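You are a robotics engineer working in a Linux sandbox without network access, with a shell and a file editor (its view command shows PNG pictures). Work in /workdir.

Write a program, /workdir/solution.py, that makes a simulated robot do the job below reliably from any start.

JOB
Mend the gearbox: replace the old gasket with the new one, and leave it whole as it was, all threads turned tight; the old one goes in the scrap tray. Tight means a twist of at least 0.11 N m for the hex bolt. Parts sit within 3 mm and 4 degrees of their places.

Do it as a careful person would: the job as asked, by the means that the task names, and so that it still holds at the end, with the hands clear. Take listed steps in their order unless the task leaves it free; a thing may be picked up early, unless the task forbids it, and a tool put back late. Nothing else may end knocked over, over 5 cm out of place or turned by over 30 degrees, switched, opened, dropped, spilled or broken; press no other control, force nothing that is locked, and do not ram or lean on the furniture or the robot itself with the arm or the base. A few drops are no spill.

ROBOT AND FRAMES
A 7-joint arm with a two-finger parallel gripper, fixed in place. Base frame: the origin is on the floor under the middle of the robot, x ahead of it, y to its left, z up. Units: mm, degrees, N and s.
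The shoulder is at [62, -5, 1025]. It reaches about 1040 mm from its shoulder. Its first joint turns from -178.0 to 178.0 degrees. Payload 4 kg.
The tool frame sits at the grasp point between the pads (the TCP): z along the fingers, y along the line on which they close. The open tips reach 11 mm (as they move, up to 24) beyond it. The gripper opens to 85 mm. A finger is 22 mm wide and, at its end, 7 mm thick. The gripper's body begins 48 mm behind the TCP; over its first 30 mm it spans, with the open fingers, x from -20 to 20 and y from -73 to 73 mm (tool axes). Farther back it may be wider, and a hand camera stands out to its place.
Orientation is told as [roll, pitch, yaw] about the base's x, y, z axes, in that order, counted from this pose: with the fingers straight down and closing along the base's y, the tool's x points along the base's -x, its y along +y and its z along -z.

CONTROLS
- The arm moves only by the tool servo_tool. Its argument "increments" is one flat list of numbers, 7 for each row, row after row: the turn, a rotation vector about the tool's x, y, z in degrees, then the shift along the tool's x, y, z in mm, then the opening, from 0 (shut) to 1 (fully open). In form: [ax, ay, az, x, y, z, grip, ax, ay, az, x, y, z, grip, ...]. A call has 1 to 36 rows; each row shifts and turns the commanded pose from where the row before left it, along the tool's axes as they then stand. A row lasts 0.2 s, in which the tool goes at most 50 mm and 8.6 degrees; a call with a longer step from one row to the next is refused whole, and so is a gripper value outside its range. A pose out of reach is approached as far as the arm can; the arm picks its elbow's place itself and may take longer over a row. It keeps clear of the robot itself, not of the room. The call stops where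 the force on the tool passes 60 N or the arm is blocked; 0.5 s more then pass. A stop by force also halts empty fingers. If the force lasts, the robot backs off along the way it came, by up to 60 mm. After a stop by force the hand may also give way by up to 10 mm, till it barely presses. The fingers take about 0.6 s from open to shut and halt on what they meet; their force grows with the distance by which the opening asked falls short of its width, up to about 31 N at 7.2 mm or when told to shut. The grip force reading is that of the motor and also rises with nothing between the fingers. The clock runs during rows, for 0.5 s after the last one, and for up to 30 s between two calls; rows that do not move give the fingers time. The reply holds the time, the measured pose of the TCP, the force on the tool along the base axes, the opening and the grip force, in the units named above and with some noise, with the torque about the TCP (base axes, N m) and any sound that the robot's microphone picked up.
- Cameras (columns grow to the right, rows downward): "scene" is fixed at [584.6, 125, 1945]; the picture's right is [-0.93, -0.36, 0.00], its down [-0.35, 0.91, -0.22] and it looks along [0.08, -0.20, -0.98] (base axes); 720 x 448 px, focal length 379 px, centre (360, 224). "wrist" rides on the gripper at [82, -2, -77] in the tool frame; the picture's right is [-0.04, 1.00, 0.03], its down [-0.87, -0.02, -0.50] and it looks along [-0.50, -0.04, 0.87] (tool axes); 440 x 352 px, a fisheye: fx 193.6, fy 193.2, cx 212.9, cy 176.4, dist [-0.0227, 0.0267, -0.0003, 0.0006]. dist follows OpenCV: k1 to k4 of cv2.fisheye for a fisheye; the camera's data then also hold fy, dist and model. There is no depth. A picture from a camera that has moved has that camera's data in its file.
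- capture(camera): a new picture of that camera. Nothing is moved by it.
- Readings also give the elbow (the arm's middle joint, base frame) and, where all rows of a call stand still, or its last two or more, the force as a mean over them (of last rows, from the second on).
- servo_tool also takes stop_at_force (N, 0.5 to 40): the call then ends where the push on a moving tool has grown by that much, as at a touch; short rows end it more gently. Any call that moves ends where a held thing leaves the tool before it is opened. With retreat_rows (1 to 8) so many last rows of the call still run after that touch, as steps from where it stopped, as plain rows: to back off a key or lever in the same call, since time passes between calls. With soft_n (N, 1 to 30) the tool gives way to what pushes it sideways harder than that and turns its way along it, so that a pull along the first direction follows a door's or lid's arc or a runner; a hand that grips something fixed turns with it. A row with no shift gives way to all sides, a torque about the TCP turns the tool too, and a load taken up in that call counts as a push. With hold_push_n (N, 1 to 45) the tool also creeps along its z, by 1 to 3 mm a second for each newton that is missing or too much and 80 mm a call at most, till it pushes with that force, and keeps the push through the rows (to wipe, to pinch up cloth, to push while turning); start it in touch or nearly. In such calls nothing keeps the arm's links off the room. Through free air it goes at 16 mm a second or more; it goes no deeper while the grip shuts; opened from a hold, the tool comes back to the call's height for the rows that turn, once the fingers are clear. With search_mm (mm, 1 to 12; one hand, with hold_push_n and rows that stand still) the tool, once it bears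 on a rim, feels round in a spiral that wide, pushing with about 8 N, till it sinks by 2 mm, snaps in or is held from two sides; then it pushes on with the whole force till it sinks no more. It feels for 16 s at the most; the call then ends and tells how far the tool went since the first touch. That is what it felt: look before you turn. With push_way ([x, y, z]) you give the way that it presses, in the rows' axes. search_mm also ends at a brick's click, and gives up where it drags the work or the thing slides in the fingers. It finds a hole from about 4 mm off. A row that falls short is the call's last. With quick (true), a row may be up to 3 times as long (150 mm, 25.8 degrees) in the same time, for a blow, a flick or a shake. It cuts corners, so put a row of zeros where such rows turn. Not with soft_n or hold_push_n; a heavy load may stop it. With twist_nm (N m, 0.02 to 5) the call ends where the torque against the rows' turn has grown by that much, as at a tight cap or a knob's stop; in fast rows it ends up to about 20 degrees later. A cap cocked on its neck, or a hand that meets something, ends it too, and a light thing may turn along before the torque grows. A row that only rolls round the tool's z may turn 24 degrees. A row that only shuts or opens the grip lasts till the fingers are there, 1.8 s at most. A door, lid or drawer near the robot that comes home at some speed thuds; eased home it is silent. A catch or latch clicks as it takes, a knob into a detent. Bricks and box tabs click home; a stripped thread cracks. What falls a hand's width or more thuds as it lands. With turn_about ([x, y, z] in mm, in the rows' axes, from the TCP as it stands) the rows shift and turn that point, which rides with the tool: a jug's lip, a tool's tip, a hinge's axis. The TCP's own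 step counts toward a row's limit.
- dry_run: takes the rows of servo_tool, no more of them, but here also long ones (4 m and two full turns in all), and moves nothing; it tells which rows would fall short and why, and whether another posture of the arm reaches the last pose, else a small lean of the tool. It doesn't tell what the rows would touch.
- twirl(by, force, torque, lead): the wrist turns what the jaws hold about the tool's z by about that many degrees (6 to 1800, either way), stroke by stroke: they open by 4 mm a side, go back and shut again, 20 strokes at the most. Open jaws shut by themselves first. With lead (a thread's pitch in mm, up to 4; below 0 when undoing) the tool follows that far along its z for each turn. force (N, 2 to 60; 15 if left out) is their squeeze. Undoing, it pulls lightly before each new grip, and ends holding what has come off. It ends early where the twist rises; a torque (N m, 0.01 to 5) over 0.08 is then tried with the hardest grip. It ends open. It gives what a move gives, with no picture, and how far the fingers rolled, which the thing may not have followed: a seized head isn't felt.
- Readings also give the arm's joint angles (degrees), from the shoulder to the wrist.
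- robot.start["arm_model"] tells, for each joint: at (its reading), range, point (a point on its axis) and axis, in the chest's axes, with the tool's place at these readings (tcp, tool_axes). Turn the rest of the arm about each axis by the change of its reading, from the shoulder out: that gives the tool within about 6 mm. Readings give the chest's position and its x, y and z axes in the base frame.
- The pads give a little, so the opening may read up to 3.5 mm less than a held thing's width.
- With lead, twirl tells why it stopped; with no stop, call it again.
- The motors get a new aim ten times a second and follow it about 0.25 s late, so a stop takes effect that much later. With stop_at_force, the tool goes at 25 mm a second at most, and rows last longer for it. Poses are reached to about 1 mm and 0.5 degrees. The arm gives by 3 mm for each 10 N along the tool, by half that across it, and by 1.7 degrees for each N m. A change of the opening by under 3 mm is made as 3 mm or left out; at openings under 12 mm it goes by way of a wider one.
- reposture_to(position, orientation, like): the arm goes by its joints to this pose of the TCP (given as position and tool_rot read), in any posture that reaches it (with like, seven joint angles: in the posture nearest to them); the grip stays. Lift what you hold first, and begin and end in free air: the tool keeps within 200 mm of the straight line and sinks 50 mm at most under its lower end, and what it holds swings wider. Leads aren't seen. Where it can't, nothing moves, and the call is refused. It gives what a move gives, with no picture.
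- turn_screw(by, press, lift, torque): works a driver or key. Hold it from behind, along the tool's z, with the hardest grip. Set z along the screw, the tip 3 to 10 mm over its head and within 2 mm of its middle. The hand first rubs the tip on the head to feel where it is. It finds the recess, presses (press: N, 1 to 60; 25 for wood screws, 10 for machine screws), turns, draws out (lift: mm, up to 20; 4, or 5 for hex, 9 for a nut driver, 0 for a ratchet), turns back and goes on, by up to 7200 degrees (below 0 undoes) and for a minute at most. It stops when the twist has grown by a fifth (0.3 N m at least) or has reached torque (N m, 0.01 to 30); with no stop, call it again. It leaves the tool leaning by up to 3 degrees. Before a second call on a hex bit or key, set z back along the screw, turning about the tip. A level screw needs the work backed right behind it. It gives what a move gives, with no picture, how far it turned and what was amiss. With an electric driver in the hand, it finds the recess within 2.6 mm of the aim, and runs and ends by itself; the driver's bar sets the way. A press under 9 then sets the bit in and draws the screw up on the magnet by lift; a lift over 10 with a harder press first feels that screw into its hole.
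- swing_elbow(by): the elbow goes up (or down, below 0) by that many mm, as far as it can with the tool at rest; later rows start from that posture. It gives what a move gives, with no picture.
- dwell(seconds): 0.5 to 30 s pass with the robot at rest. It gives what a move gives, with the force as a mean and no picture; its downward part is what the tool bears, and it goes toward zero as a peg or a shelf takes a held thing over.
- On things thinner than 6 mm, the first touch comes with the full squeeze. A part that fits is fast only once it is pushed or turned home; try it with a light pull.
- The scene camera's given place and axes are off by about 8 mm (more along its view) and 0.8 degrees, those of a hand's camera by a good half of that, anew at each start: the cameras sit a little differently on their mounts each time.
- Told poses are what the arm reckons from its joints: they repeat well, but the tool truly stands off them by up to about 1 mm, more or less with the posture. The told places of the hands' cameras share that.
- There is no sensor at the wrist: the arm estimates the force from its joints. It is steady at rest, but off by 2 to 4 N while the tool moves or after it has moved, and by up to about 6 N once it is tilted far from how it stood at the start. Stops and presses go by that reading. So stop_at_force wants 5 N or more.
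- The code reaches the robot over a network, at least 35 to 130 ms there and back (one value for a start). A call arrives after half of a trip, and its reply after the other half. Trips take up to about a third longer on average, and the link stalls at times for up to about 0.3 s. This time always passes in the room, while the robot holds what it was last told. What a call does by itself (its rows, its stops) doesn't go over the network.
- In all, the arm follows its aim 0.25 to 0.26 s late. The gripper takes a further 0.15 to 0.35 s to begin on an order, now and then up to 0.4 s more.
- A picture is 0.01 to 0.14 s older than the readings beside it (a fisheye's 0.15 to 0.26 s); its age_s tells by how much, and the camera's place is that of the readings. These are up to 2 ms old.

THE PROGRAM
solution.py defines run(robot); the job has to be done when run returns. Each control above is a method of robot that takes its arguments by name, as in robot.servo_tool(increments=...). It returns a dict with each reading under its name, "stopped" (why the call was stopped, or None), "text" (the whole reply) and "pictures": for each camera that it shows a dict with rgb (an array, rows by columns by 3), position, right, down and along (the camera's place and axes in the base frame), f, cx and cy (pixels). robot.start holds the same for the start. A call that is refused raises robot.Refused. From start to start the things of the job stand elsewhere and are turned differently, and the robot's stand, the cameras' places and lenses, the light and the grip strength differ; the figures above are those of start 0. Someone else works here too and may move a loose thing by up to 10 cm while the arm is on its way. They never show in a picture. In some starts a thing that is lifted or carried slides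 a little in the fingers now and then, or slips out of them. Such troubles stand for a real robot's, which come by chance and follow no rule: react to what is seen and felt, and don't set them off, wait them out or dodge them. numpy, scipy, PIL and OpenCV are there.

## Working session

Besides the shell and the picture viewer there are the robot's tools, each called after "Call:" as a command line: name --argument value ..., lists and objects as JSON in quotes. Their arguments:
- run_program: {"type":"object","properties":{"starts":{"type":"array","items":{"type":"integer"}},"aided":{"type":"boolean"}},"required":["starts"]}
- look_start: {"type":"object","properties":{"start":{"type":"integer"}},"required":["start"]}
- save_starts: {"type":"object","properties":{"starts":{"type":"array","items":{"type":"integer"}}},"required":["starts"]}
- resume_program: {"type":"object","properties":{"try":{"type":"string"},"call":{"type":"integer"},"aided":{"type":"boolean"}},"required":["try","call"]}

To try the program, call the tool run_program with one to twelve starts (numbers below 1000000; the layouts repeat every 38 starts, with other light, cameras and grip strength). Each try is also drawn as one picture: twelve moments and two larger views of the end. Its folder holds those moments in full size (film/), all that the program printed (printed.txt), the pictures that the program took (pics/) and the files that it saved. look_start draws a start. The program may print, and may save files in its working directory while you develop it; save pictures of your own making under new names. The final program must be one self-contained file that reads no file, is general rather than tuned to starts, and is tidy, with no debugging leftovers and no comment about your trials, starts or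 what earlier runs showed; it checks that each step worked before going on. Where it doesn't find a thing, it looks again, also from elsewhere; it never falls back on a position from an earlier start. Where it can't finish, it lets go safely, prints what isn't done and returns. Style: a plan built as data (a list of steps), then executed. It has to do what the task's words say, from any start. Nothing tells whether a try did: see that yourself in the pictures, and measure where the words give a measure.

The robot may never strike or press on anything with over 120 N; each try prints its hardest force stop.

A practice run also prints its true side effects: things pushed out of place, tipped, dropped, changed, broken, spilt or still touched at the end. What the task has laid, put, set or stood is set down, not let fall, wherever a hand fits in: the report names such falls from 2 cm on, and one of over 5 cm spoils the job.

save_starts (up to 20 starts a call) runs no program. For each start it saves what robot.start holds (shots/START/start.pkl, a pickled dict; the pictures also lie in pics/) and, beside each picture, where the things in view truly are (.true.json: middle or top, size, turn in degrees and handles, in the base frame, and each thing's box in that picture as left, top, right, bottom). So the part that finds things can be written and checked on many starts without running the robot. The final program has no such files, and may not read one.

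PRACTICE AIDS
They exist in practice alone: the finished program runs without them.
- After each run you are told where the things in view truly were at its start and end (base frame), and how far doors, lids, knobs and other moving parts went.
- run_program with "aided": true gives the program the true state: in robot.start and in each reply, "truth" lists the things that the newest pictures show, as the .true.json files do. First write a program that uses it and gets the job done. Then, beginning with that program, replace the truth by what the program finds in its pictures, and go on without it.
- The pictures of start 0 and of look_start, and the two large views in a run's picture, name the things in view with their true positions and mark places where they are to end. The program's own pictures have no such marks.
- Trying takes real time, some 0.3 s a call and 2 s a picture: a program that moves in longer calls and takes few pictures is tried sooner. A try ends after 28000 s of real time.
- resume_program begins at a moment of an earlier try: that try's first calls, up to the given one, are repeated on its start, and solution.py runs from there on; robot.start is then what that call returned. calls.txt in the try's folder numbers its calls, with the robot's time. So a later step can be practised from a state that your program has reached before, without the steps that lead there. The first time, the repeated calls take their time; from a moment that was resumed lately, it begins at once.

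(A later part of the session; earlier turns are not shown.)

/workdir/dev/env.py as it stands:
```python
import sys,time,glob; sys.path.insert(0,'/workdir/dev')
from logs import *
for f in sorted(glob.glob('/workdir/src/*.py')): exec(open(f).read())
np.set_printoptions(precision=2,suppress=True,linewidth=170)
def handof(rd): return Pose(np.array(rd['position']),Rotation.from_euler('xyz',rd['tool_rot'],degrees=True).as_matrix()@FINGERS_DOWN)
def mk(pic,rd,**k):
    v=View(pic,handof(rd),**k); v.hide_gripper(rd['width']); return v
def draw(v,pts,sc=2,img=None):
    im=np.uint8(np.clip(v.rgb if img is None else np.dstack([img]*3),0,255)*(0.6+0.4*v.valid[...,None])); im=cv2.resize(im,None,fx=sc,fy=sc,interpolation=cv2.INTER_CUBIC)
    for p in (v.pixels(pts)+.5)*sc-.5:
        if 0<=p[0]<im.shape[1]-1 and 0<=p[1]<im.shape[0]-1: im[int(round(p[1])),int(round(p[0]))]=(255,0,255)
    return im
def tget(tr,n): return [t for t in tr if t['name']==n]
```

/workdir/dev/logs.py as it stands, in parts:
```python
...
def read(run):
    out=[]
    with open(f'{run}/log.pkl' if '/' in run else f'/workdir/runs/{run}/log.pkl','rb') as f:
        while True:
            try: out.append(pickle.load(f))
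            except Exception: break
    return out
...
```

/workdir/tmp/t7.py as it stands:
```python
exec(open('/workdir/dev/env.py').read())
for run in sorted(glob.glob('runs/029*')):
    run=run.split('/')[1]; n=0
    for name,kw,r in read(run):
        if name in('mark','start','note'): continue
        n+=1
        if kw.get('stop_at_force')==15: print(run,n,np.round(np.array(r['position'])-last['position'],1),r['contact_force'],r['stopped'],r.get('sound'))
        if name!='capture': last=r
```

Call:
run_program --starts '[13,30,11,22]' --aided true

```text
start 13: the program ran to its end; ended at 924 s after 258 calls; force stops 0; side effects: the hand isn't clear of gc bolt2; picture: runs/034_start13/film.png
truly, at the start (base frame, mm): new gasket middle [613.0, 198.0, 812.0], turned -92.0 degrees; side cover middle [564.0, -99.0, 868.0], turned -91.0 degrees; hex bolt middle [604.0, -37.0, 862.0], turned 17.0 degrees; hex bolt middle [521.0, -35.0, 861.0], turned -150.0 degrees; hex bolt middle [596.0, -152.0, 861.0], turned -146.0 degrees; hex bolt middle [524.0, -150.0, 861.0], turned 39.0 degrees; old gasket middle [553.0, -98.0, 847.0], turned -91.0 degrees; scrap top [552.0, -351.0, 798.0], turned -100.0 degrees; scrap tray middle [552.0, -351.0, 810.0], turned -100.0 degrees; bolt block middle [568.0, 35.0, 814.0], turned 78.0 degrees
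truly, at the end (base frame, mm): new gasket middle [613.0, 198.0, 812.0], turned -92.0 degrees; side cover middle [564.0, -99.0, 868.0], turned -91.0 degrees; hex bolt middle [521.0, -35.0, 867.0], turned 145.0 degrees; hex bolt middle [596.0, -152.0, 867.0], turned 113.0 degrees; hex bolt middle [524.0, -151.0, 867.0], turned 12.0 degrees; old gasket middle [553.0, -98.0, 847.0], turned -91.0 degrees; scrap top [552.0, -351.0, 798.0], turned -100.0 degrees; bolt block middle [568.0, 35.0, 814.0], turned 78.0 degrees; gasket rest middle [620.0, 203.0, 803.0], turned -93.0 degrees; scrap tray middle [552.0, -351.0, 810.0], turned -100.0 degrees
truly, parts that move: choke lever turns from 0 (shut) to 45 (open) degrees: -0 at the start, -0 to -0 on the way, -0 at the end; fuel tap turns from 0 (shut) to 60 (open) degrees: 0.1 at the start, 0.1 to 0.1 on the way, 0.1 at the end; throttle lever turns from 0 (shut) to 30 (open) degrees: 0 at the start, 0 to 0 on the way, 0 at the end; ignition switch turns from 0 (shut) to 90 (open) degrees: 0 at the start, 0 to 0 on the way, 0 at the end
Trouble with the step 'take the cover off': the cover does not come away
Trouble with the step 'take the cover off': the cover does not come away
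Trouble with the step 'take the cover off': the cover does not come away
Not done: take the cover off

start 30: the program ran to its end; ended at 1285 s after 288 calls; force stops 0; side effects: none; picture: runs/034_start30/film.png
truly, at the start (base frame, mm): new gasket middle [499.0, 419.0, 812.0], turned 136.0 degrees; side cover middle [569.0, 108.0, 868.0], turned -85.0 degrees; hex bolt middle [601.0, 173.0, 860.0], turned -85.0 degrees; hex bolt middle [519.0, 166.0, 861.0], turned -62.0 degrees; hex bolt middle [607.0, 59.0, 860.0], turned -85.0 degrees; hex bolt middle [535.0, 52.0, 860.0], turned -85.0 degrees; old gasket middle [557.0, 106.0, 847.0], turned -85.0 degrees; scrap top [562.0, -129.0, 798.0], turned -82.0 degrees; scrap tray middle [562.0, -129.0, 810.0], turned -82.0 degrees
truly, at the end (base frame, mm): new gasket middle [557.0, 106.0, 847.0], turned -85.0 degrees; side cover middle [569.0, 108.0, 868.0], turned -85.0 degrees; hex bolt middle [601.0, 173.0, 860.0], turned -49.0 degrees; hex bolt middle [519.0, 166.0, 860.0], turned 33.0 degrees; hex bolt middle [607.0, 59.0, 860.0], turned 18.0 degrees; hex bolt middle [535.0, 52.0, 860.0], turned 19.0 degrees; old gasket middle [565.0, -128.0, 799.0], turned -83.0 degrees; scrap top [562.0, -129.0, 798.0], turned -82.0 degrees; scrap tray middle [562.0, -129.0, 810.0], turned -82.0 degrees; bolt block middle [595.0, 246.0, 810.0], turned -78.0 degrees
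truly, parts that move: fuel tap turns from 0 (shut) to 60 (open) degrees: 0.1 at the start, 0.1 to 0.1 on the way, 0.1 at the end; choke lever turns from 0 (shut) to 45 (open) degrees: -0 at the start, -0 to -0 on the way, -0 at the end; throttle lever turns from 0 (shut) to 30 (open) degrees: 0 at the start, 0 to 0 on the way, 0 at the end
The gearbox is mended.

start 11: the program ran to its end; ended at 1128 s after 291 calls; force stops 0; side effects: none; picture: runs/034_start11/film.png
truly, at the start (base frame, mm): new gasket middle [719.0, 204.0, 808.0], turned -133.0 degrees; side cover middle [667.0, -149.0, 864.0], turned -92.0 degrees; hex bolt middle [627.0, -200.0, 858.0], turned 89.0 degrees; old gasket middle [656.0, -149.0, 843.0], turned -92.0 degrees; scrap top [712.0, -383.0, 794.0], turned -72.0 degrees; bolt block middle [639.0, 35.0, 806.0], turned -68.0 degrees
truly, at the end (base frame, mm): new gasket middle [656.0, -149.0, 843.0], turned -92.0 degrees; side cover middle [668.0, -149.0, 864.0], turned -92.0 degrees; hex bolt middle [707.0, -88.0, 856.0], turned 162.0 degrees; hex bolt middle [625.0, -85.0, 856.0], turned -167.0 degrees; hex bolt middle [699.0, -203.0, 856.0], turned -174.0 degrees; hex bolt middle [627.0, -200.0, 856.0], turned -117.0 degrees; old gasket middle [712.0, -382.0, 795.0], turned -72.0 degrees; scrap top [712.0, -383.0, 794.0], turned -72.0 degrees; bolt block middle [639.0, 35.0, 806.0], turned -68.0 degrees
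truly, parts that move: fuel tap turns from 0 (shut) to 60 (open) degrees: 0.1 at the start, 0.1 to 0.1 on the way, 0.1 at the end; choke lever turns from 0 (shut) to 45 (open) degrees: -0 at the start, -0 to -0 on the way, -0 at the end; throttle lever turns from 0 (shut) to 30 (open) degrees: 0 at the start, 0 to 0 on the way, 0 at the end; ignition switch turns from 0 (shut) to 90 (open) degrees: 0 at the start, 0 to 0 on the way, 0 at the end
The gearbox is mended.

start 22: the program ran to its end; ended at 987 s after 258 calls; force stops 0; side effects: the hand isn't clear of gc bolt2; picture: runs/034_start22/film.png
truly, at the start (base frame, mm): new gasket middle [743.0, 87.0, 823.0], turned 60.0 degrees; side cover middle [650.0, -188.0, 884.0], turned -97.0 degrees; hex bolt middle [699.0, -126.0, 875.0], turned -97.0 degrees; hex bolt middle [611.0, -116.0, 876.0], turned 142.0 degrees; hex bolt middle [678.0, -248.0, 877.0], turned 16.0 degrees; hex bolt middle [601.0, -239.0, 876.0], turned 158.0 degrees; old gasket middle [638.0, -187.0, 862.0], turned -97.0 degrees; scrap top [633.0, -421.0, 809.0], turned -97.0 degrees; bolt block middle [654.0, -24.0, 819.0], turned -107.0 degrees; gasket rest middle [746.0, 90.0, 813.0], turned -98.0 degrees
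truly, at the end (base frame, mm): new gasket middle [743.0, 87.0, 823.0], turned 60.0 degrees; side cover middle [650.0, -188.0, 884.0], turned -97.0 degrees; hex bolt middle [699.0, -126.0, 882.0], turned -144.0 degrees; hex bolt middle [611.0, -116.0, 882.0], turned -87.0 degrees; hex bolt middle [678.0, -248.0, 882.0], turned 157.0 degrees; hex bolt middle [601.0, -239.0, 882.0], turned 6.0 degrees; old gasket middle [638.0, -186.0, 862.0], turned -97.0 degrees; scrap top [633.0, -421.0, 809.0], turned -97.0 degrees; bolt block middle [654.0, -24.0, 819.0], turned -107.0 degrees; gasket rest middle [746.0, 90.0, 813.0], turned -98.0 degrees; scrap tray middle [633.0, -421.0, 820.0], turned -97.0 degrees
truly, parts that move: fuel tap turns from 0 (shut) to 60 (open) degrees: 0.1 at the start, 0.1 to 0.1 on the way, 0.1 at the end; ignition switch turns from 0 (shut) to 90 (open) degrees: 0 at the start, 0 to 0 on the way, 0 at the end; choke lever turns from 0 (shut) to 45 (open) degrees: -0 at the start, -0 to -0 on the way, -0 at the end
Trouble with the step 'take the cover off': the cover does not come away
Trouble with the step 'take the cover off': the cover does not come away
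Trouble with the step 'take the cover off': the cover does not come away
Not done: take the cover off
```

```bash
cd /workdir; sed -i "s/029\*/034*/" tmp/t7.py; python3 tmp/t7.py | cut -c1-100; python3 dev/trace.py 034_start13 'undo bolt 4|take the cover' | head -42 | cut -c1-170
```

```text
034_start11 129 [ 0.4  0.2 32.1] [-0.3, -1.2, -4.6] None None
034_start11 137 [ -0.1  -0.4 -10.5] [-1.2, 2.1, 11.2] None None
034_start11 170 [ 0.4 -0.6 32. ] [1.3, 0.8, 0.7] None None
034_start11 188 [-0.1  0.4 32.2] [0.1, -0.6, -4.0] None None
034_start13 129 [-0.2 -0.5  7. ] [-1.4, 1.6, -4.4] stopped in row 5: the force on the tool changed b
034_start13 176 [-0.3  0.   7.3] [-1.2, 2.4, -4.6] stopped in row 5: the force on the tool changed b
034_start13 223 [-1.   0.   7.2] [-0.2, 0.7, -8.4] stopped in row 5: the force on the tool changed b
034_start22 129 [ 0.  -0.2  6.5] [-1.1, -0.5, -4.8] stopped in row 5: the force on the tool changed 
034_start22 176 [ 0.  -0.4  6.6] [-1.1, 0.3, -5.6] stopped in row 6: the force on the tool changed b
034_start22 223 [ 0.2 -0.6  6.5] [0.2, -2.2, -3.5] stopped in row 5: the force on the tool changed b
034_start30 129 [-0.1  0.3 32.2] [1.2, -1.2, -4.5] None None
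034_start30 137 [  0.7  -0.3 -10. ] [1.1, -0.7, -1.0] stopped in row 13: the force on the tool chang
034_start30 166 [ 0.3 -0.5 31.7] [0.7, -0.7, -2.1] None None
034_start30 185 [ 0.  -0.1 31.6] [0.5, -0.7, -4.5] None None
## 7 undo bolt 4 @ 93
94 servo 387.3 [520.5, -35.4, 914.5] [ 0  0 26] F [0 2 2] w 25.4   
95 servo 390.3 [521.0, -35.9, 896.1] [ 0  0 26] F [-1  1  2] w 25.4   
     lower -0.4
96 servo 395.5 [521.0, -35.2, 897.2] [  0   0 -34] F [-2  4  0] w 12.1   
97 servo 400.7 [521.2, -35.5, 897.3] [ 0  0 25] F [ 0  1 -1] w 25.4   
98 servo 405.9 [521.3, -35.4, 898.1] [  0   0 -34] F [-3  3 -1] w 12.1   
99 servo 411.0 [521.2, -35.3, 897.9] [ 0  0 25] F [1 0 0] w 25.4   
100 servo 416.1 [521.1, -35.3, 899.7] [  0   0 -34] F [-2  3 -2] w 12.1   
101 servo 421.2 [521.3, -35.1, 899.3] [ 0  0 26] F [0 1 0] w 25.4   
102 servo 426.3 [521.2, -35.3, 900.6] [  0   0 -34] F [-2  3  0] w 12.1   
103 servo 431.6 [520.9, -36.0, 899.9] [ 0  0 26] F [-1  1 -1] w 25.4   
104 servo 436.7 [520.6, -35.3, 901.3] [  0   0 -34] F [-2  3  0] w 12.1   
105 servo 442.8 [521.0, -35.8, 901.9] [ 0  0 25] F [-2  1 -1] w 25.4   
106 servo 447.9 [520.9, -35.3, 902.6] [  0   0 -34] F [-4  5 -2] w 12.1   
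107 servo 453.9 [521.0, -35.3, 902.4] [ 0  0 26] F [-2  1  0] w 25.4   
108 twirl 466.3 [521.1, -35.5, 909.2] [  0   0 -24] F [ 0  1 -2] w 12.1 it has come off its thread and is still held -310.0 
109 servo 467.5 [521.0, -35.5, 909.1] [  0   0 -24] F [ 0  1 -2] w 25.4   
110 servo 468.3 [521.5, -35.2, 927.2] [  0   0 -24] F [ 0  1 -2] w 25.4   
111 servo 476.1 [521.1, -35.6, 937.1] [ 0  0 57] F [-1  1 -1] w 25.4   
112 servo 478.2 [521.1, -35.7, 921.2] [ 0  0 26] F [-1  1 -1] w 25.4   
113 servo 481.2 [521.2, -35.7, 903.0] [ 0  0 26] F [0 1 0] w 25.4   
     lower -0.5
114 servo 486.3 [521.4, -35.7, 905.4] [  0   0 -34] F [ 2  1 -1] w 13.3   
115 servo 491.3 [521.1, -34.9, 904.6] [ 0  0 25] F [-2  1  1] w 25.0   
116 servo 492.1 [520.9, -35.4, 904.4] [ 0  0 26] F [-2  2  1] w 25.0   
117 servo 492.9 [520.9, -35.6, 922.7] [ 0  0 26] F [-1  0 -2] w 25.0   
## 8 take the cover off @ 117
118 servo 496.9 [553.2, -369.5, 1007.5] [  0 -10  96] F [0 2 0] w 85.0   
119 cap ('hex b', [524, -151, 867], -108, 0) ('hex b', [596, -152, 867], 150, 0)
120 servo 501.6 [585.0, -341.0, 1008.0] [   1  -10 -164] F [-2  2 -1] w 85.0   
121 cap ('hex b', [596, -152, 867], 150, 0) ('hex b', [524, -151, 867], -108, 0)
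     tray_sighted 1.0
122 servo 505.1 [712.4, -132.0, 998.9] [  0   1 170] F [ 0 -1  0] w 85.0   
123 cap ('hex b', [596, -152, 867], 150, 0) ('hex b', [604, -37, 867], -21, 0)
124 servo 509.4 [561.1, -94.2, 925.9] [ 0  0 89] F [-1  0  0] w 68.2   
125 cap ('side ', [564, -99, 868], -91, 0) ('old g', [553, -98, 847], -91, 0)
    fit the cover v1 f3 sh 0.64 moved 0.7 tilt 0.0 err [ 0.   0.4 -2. ] -0.2 ttilt 0
126 servo 510.5 [561.1, -94.1, 912.2] [ 0  0 89] F [-2  1  1] w 68.2   
127 servo 513.7 [561.1, -93.3, 893.5] [ 0  0 89] F [-1  2  0] w 68.2   
     lower -0.9
128 servo 515.4 [561.0, -93.4, 894.3] [ 0  0 89] F [0 2 0] w 39.8   
```

View /workdir/runs/034_start30/film.png

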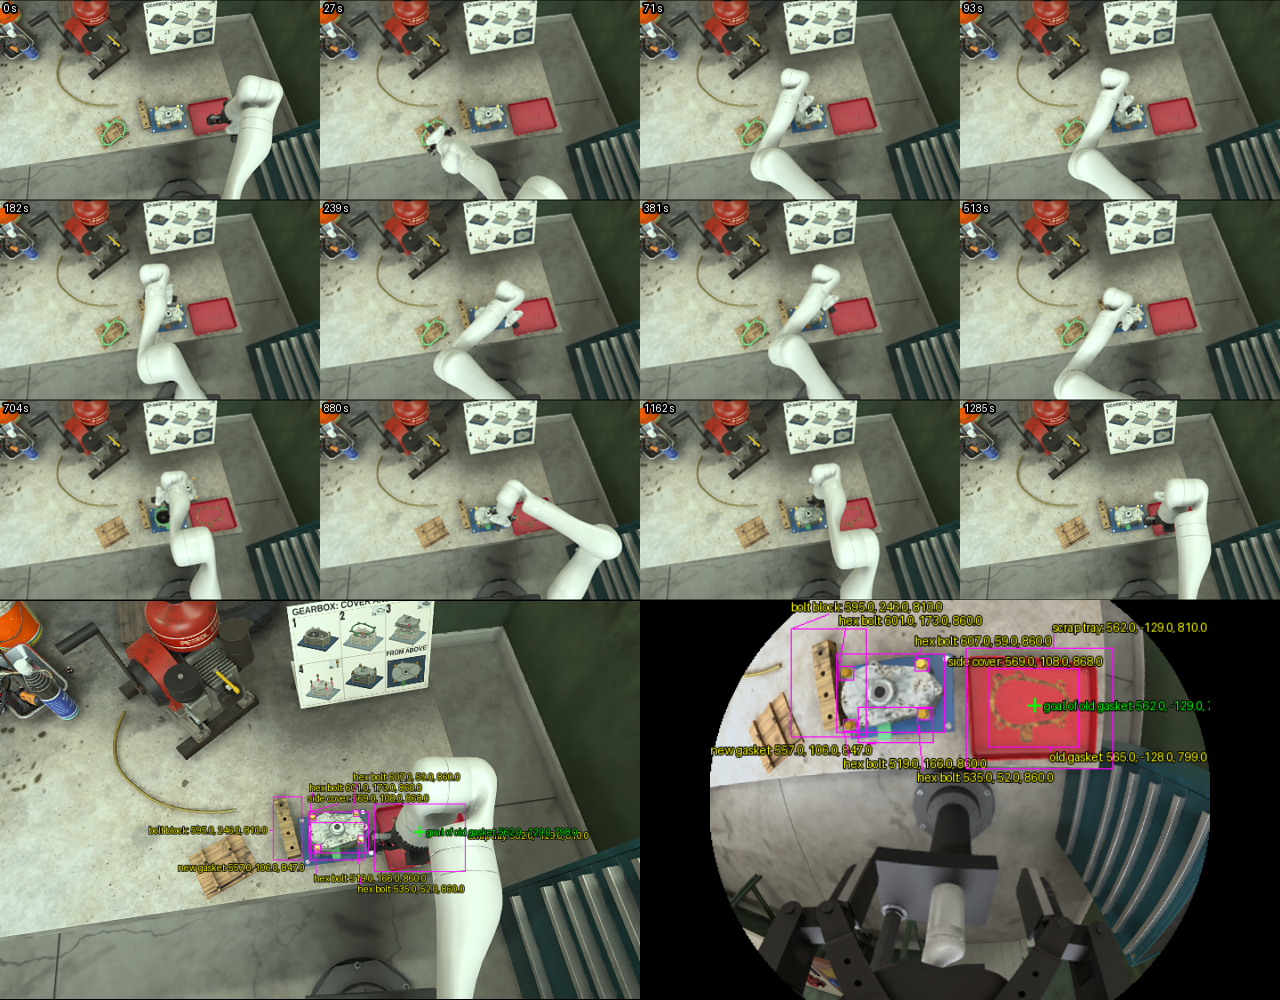

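```bash
cd /workdir && cat > tmp/t8.py <<'EOF'
exec(open('/workdir/dev/env.py').read())
for run in sys.argv[1:]:
    n=0; line=''
    print(run)
    for name,kw,r in read(run):
        if name=='mark':
            if line: print(line)
            line=r+': '; continue
        if name in('start','note'): continue
        n+=1
        if name=='servo_tool':
            rows=np.array(kw['increments']).reshape(-1,7)
            if len(rows)==16 and rows[1,6]==0 and abs(rows[1,2])==20: line+=' [%d w%.1f T%.2f dz%.1f]'%(n,r['width'],r['ft_torque'][2],r['position'][2]-last['position'][2])
        if name=='twirl': line+=' {%s %s dz%.1f w%.1f}'%((r['stopped'] or '')[:28],r.get('fingers rolled'),r['position'][2]-last['position'][2],r['width'])
        if r.get('sound'): line+=' <%s>'%r['sound']
        if name!='capture': last=r
    print(line)
EOF
python3 tmp/t8.py 034_start13 034_start22 034_start30 | grep -v ': $'
```

```text
034_start13
undo bolt 1:  [24 w12.1 T-0.16 dz1.2] [26 w12.1 T-0.12 dz0.8] [28 w12.1 T-0.08 dz1.7] [30 w12.1 T-0.04 dz1.4] [32 w12.1 T-0.09 dz0.5] [34 w12.1 T-0.13 dz1.2] {it has come off its thread a -310.0 dz5.9 w12.1} [42 w13.3 T-0.08 dz1.9]
undo bolt 2:  [48 w14.0 T-0.13 dz1.0] [50 w13.7 T-0.02 dz0.8] [52 w12.1 T-0.09 dz1.0] [54 w12.1 T-0.03 dz0.5] [56 w12.1 T-0.02 dz1.0] [58 w12.1 T-0.11 dz0.4] {it has come off its thread a -310.0 dz4.9 w12.1} [66 w12.1 T0.01 dz1.1]
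undo bolt 3:  [72 w12.1 T-0.07 dz0.8] [74 w12.1 T-0.05 dz0.8] [76 w12.1 T-0.05 dz0.9] [78 w12.1 T-0.16 dz0.6] [80 w12.1 T-0.13 dz0.7] [82 w12.1 T0.00 dz0.8] {it has come off its thread a -310.0 dz6.1 w12.1} [90 w13.7 T-0.10 dz1.9]
undo bolt 4:  [96 w12.1 T-0.09 dz1.1] [98 w12.1 T-0.12 dz0.8] [100 w12.1 T-0.07 dz1.8] [102 w12.1 T-0.07 dz1.3] [104 w12.1 T-0.01 dz1.4] [106 w12.1 T-0.07 dz0.7] {it has come off its thread a -310.0 dz6.8 w12.1} [114 w13.3 T-0.13 dz2.4]
take the cover off:  [135 w13.3 T-0.12 dz1.8] [137 w13.3 T-0.15 dz0.7] [143 w13.7 T-0.18 dz2.3] [145 w13.7 T-0.21 dz1.9] [151 w13.7 T-0.15 dz1.5] [153 w13.7 T-0.18 dz0.8] [159 w12.1 T-0.11 dz0.6] [161 w12.1 T0.02 dz1.2]
take the cover off:  [182 w13.3 T-0.12 dz1.5] [184 w13.3 T0.03 dz0.9] [190 w13.7 T-0.10 dz1.2] [192 w12.5 T-0.17 dz2.0] [198 w13.7 T-0.27 dz0.8] [200 w13.7 T-0.30 dz1.0] [206 w12.1 T-0.09 dz0.9] [208 w12.1 T-0.09 dz0.7]
take the cover off:  [229 w13.3 T-0.10 dz1.2] [231 w13.3 T-0.10 dz0.4] [237 w12.5 T-0.04 dz1.0] [239 w12.1 T-0.19 dz0.6] [245 w13.7 T-0.19 dz2.0] [247 w13.7 T-0.27 dz1.1] [253 w12.1 T-0.07 dz0.8] [255 w12.1 T-0.12 dz1.0]
034_start22
undo bolt 1:  [24 w12.8 T0.23 dz0.3] [26 w12.8 T0.09 dz-0.8] [28 w12.8 T0.07 dz-0.1] [30 w12.8 T0.13 dz0.2] [32 w12.8 T0.15 dz0.5] [34 w12.8 T0.13 dz0.8] {it has come off its thread a -310.0 dz5.9 w12.8} [42 w14.4 T0.28 dz0.4]
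undo bolt 2:  [48 w14.8 T0.09 dz0.4] [50 w14.8 T0.14 dz0.1] [52 w14.8 T0.15 dz-0.2] [54 w14.8 T0.00 dz-0.1] [56 w14.8 T0.10 dz-0.2] [58 w14.8 T0.10 dz1.5] {it has come off its thread a -310.0 dz5.4 w13.2} [66 w14.4 T0.17 dz1.4]
undo bolt 3:  [72 w12.8 T0.08 dz0.5] [74 w12.8 T0.18 dz0.5] [76 w12.8 T0.14 dz0.2] [78 w12.8 T0.05 dz1.2] [80 w12.8 T0.08 dz1.1] [82 w12.8 T0.08 dz0.6] {it has come off its thread a -310.0 dz6.1 w12.8} [90 w12.8 T0.16 dz0.8]
undo bolt 4:  [96 w12.8 T0.33 dz0.4] [98 w12.8 T-0.01 dz-0.1] [100 w12.8 T0.32 dz0.3] [102 w12.8 T-0.11 dz-0.5] [104 w12.8 T0.31 dz0.0] [106 w12.8 T0.07 dz1.1] {it has come off its thread a -310.0 dz6.4 w12.8} [114 w14.4 T0.33 dz0.2]
take the cover off:  [135 w14.4 T0.36 dz0.4] [137 w14.4 T0.20 dz1.4] [143 w13.2 T0.12 dz0.5] [145 w13.2 T-0.09 dz0.9] [151 w12.8 T0.21 dz0.5] [153 w12.8 T0.21 dz1.8] [159 w14.4 T-0.03 dz1.4] [161 w14.4 T0.26 dz0.8]
take the cover off:  [182 w14.4 T0.31 dz0.2] [184 w14.4 T0.28 dz1.0] [190 w13.2 T0.05 dz0.9] [192 w13.2 T0.21 dz0.4] [198 w14.8 T0.14 dz0.4] [200 w14.8 T0.11 dz0.9] [206 w14.4 T-0.02 dz0.8] [208 w14.8 T0.29 dz1.1]
take the cover off:  [229 w14.4 T0.23 dz0.3] [231 w14.4 T0.19 dz0.4] [237 w12.8 T0.08 dz1.3] [239 w12.8 T0.20 dz1.0] [245 w14.8 T0.20 dz0.5] [247 w14.8 T0.09 dz0.5] [253 w14.4 T0.27 dz0.9] [255 w14.4 T0.20 dz0.9]
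034_start30
undo bolt 1:  [24 w12.0 T-0.04 dz0.9] [26 w12.0 T-0.09 dz0.2] [28 w12.0 T-0.12 dz0.9] [30 w12.0 T0.00 dz0.3] [32 w12.0 T-0.02 dz0.3] [34 w12.0 T-0.06 dz0.6] {it has come off its thread a -670.0 dz5.8 w12.0} [42 w12.0 T-0.04 dz1.5]
undo bolt 2:  [48 w12.0 T-0.02 dz0.6] [50 w12.0 T-0.08 dz0.4] [52 w12.0 T-0.01 dz0.2] [54 w12.0 T-0.06 dz0.4] [56 w12.0 T-0.13 dz0.5] [58 w12.0 T-0.14 dz0.5] {it has come off its thread a -670.0 dz7.2 w12.0} [66 w12.0 T-0.10 dz1.0]
undo bolt 3:  [72 w12.0 T0.03 dz0.6] [74 w12.0 T0.00 dz0.7] [76 w12.0 T0.00 dz0.4] [78 w12.0 T-0.15 dz1.1] [80 w12.0 T0.00 dz0.6] [82 w12.0 T-0.08 dz0.4] {it has come off its thread a -670.0 dz6.4 w12.0} [90 w12.0 T-0.14 dz1.4]
undo bolt 4:  [96 w12.0 T-0.07 dz0.5] [98 w12.0 T-0.15 dz0.1] [100 w12.0 T-0.05 dz0.2] [102 w12.0 T-0.09 dz0.5] [104 w12.0 T-0.04 dz0.6] [106 w12.0 T-0.06 dz0.7] {it has come off its thread a -310.0 dz5.1 w12.0} [114 w12.0 T0.01 dz1.7]
screw bolt 1 in:  [200 w12.0 T-0.05 dz-0.7] [202 w12.0 T-0.06 dz-0.7] [204 w12.0 T0.03 dz-1.1] [206 w12.0 T0.00 dz-0.9] [208 w12.0 T-0.06 dz-0.8] [210 w12.0 T0.09 dz-0.6]
screw bolt 2 in:  [216 w12.0 T-0.06 dz-0.8] [218 w12.0 T-0.11 dz-0.9] [220 w12.0 T-0.01 dz-1.3] [222 w12.0 T0.05 dz-0.6] [224 w12.0 T0.05 dz-1.0] [226 w12.0 T0.01 dz-0.4]
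screw bolt 3 in:  [232 w12.0 T-0.12 dz-0.9] [234 w12.0 T-0.18 dz-0.8] [236 w12.0 T0.01 dz-0.4] [238 w12.0 T-0.01 dz-1.3] [240 w12.0 T-0.06 dz-1.0] [242 w12.0 T-0.08 dz-1.3]
screw bolt 4 in:  [248 w12.0 T-0.04 dz-0.7] [250 w12.0 T-0.01 dz-1.1] [252 w12.0 T0.02 dz-1.0] [254 w12.0 T-0.03 dz-0.2] [256 w12.0 T-0.02 dz-0.7] [258 w12.0 T-0.07 dz-0.6]
tighten bolt 1:  {the twist at the wrist rose  512.0 dz-0.2 w21.1}
tighten bolt 2:  {the twist at the wrist rose  506.0 dz-1.2 w21.1}
tighten bolt 3:  {the twist at the wrist rose  512.0 dz-1.7 w21.1}
tighten bolt 4:  {the twist at the wrist rose  507.0 dz-1.4 w21.1}
```

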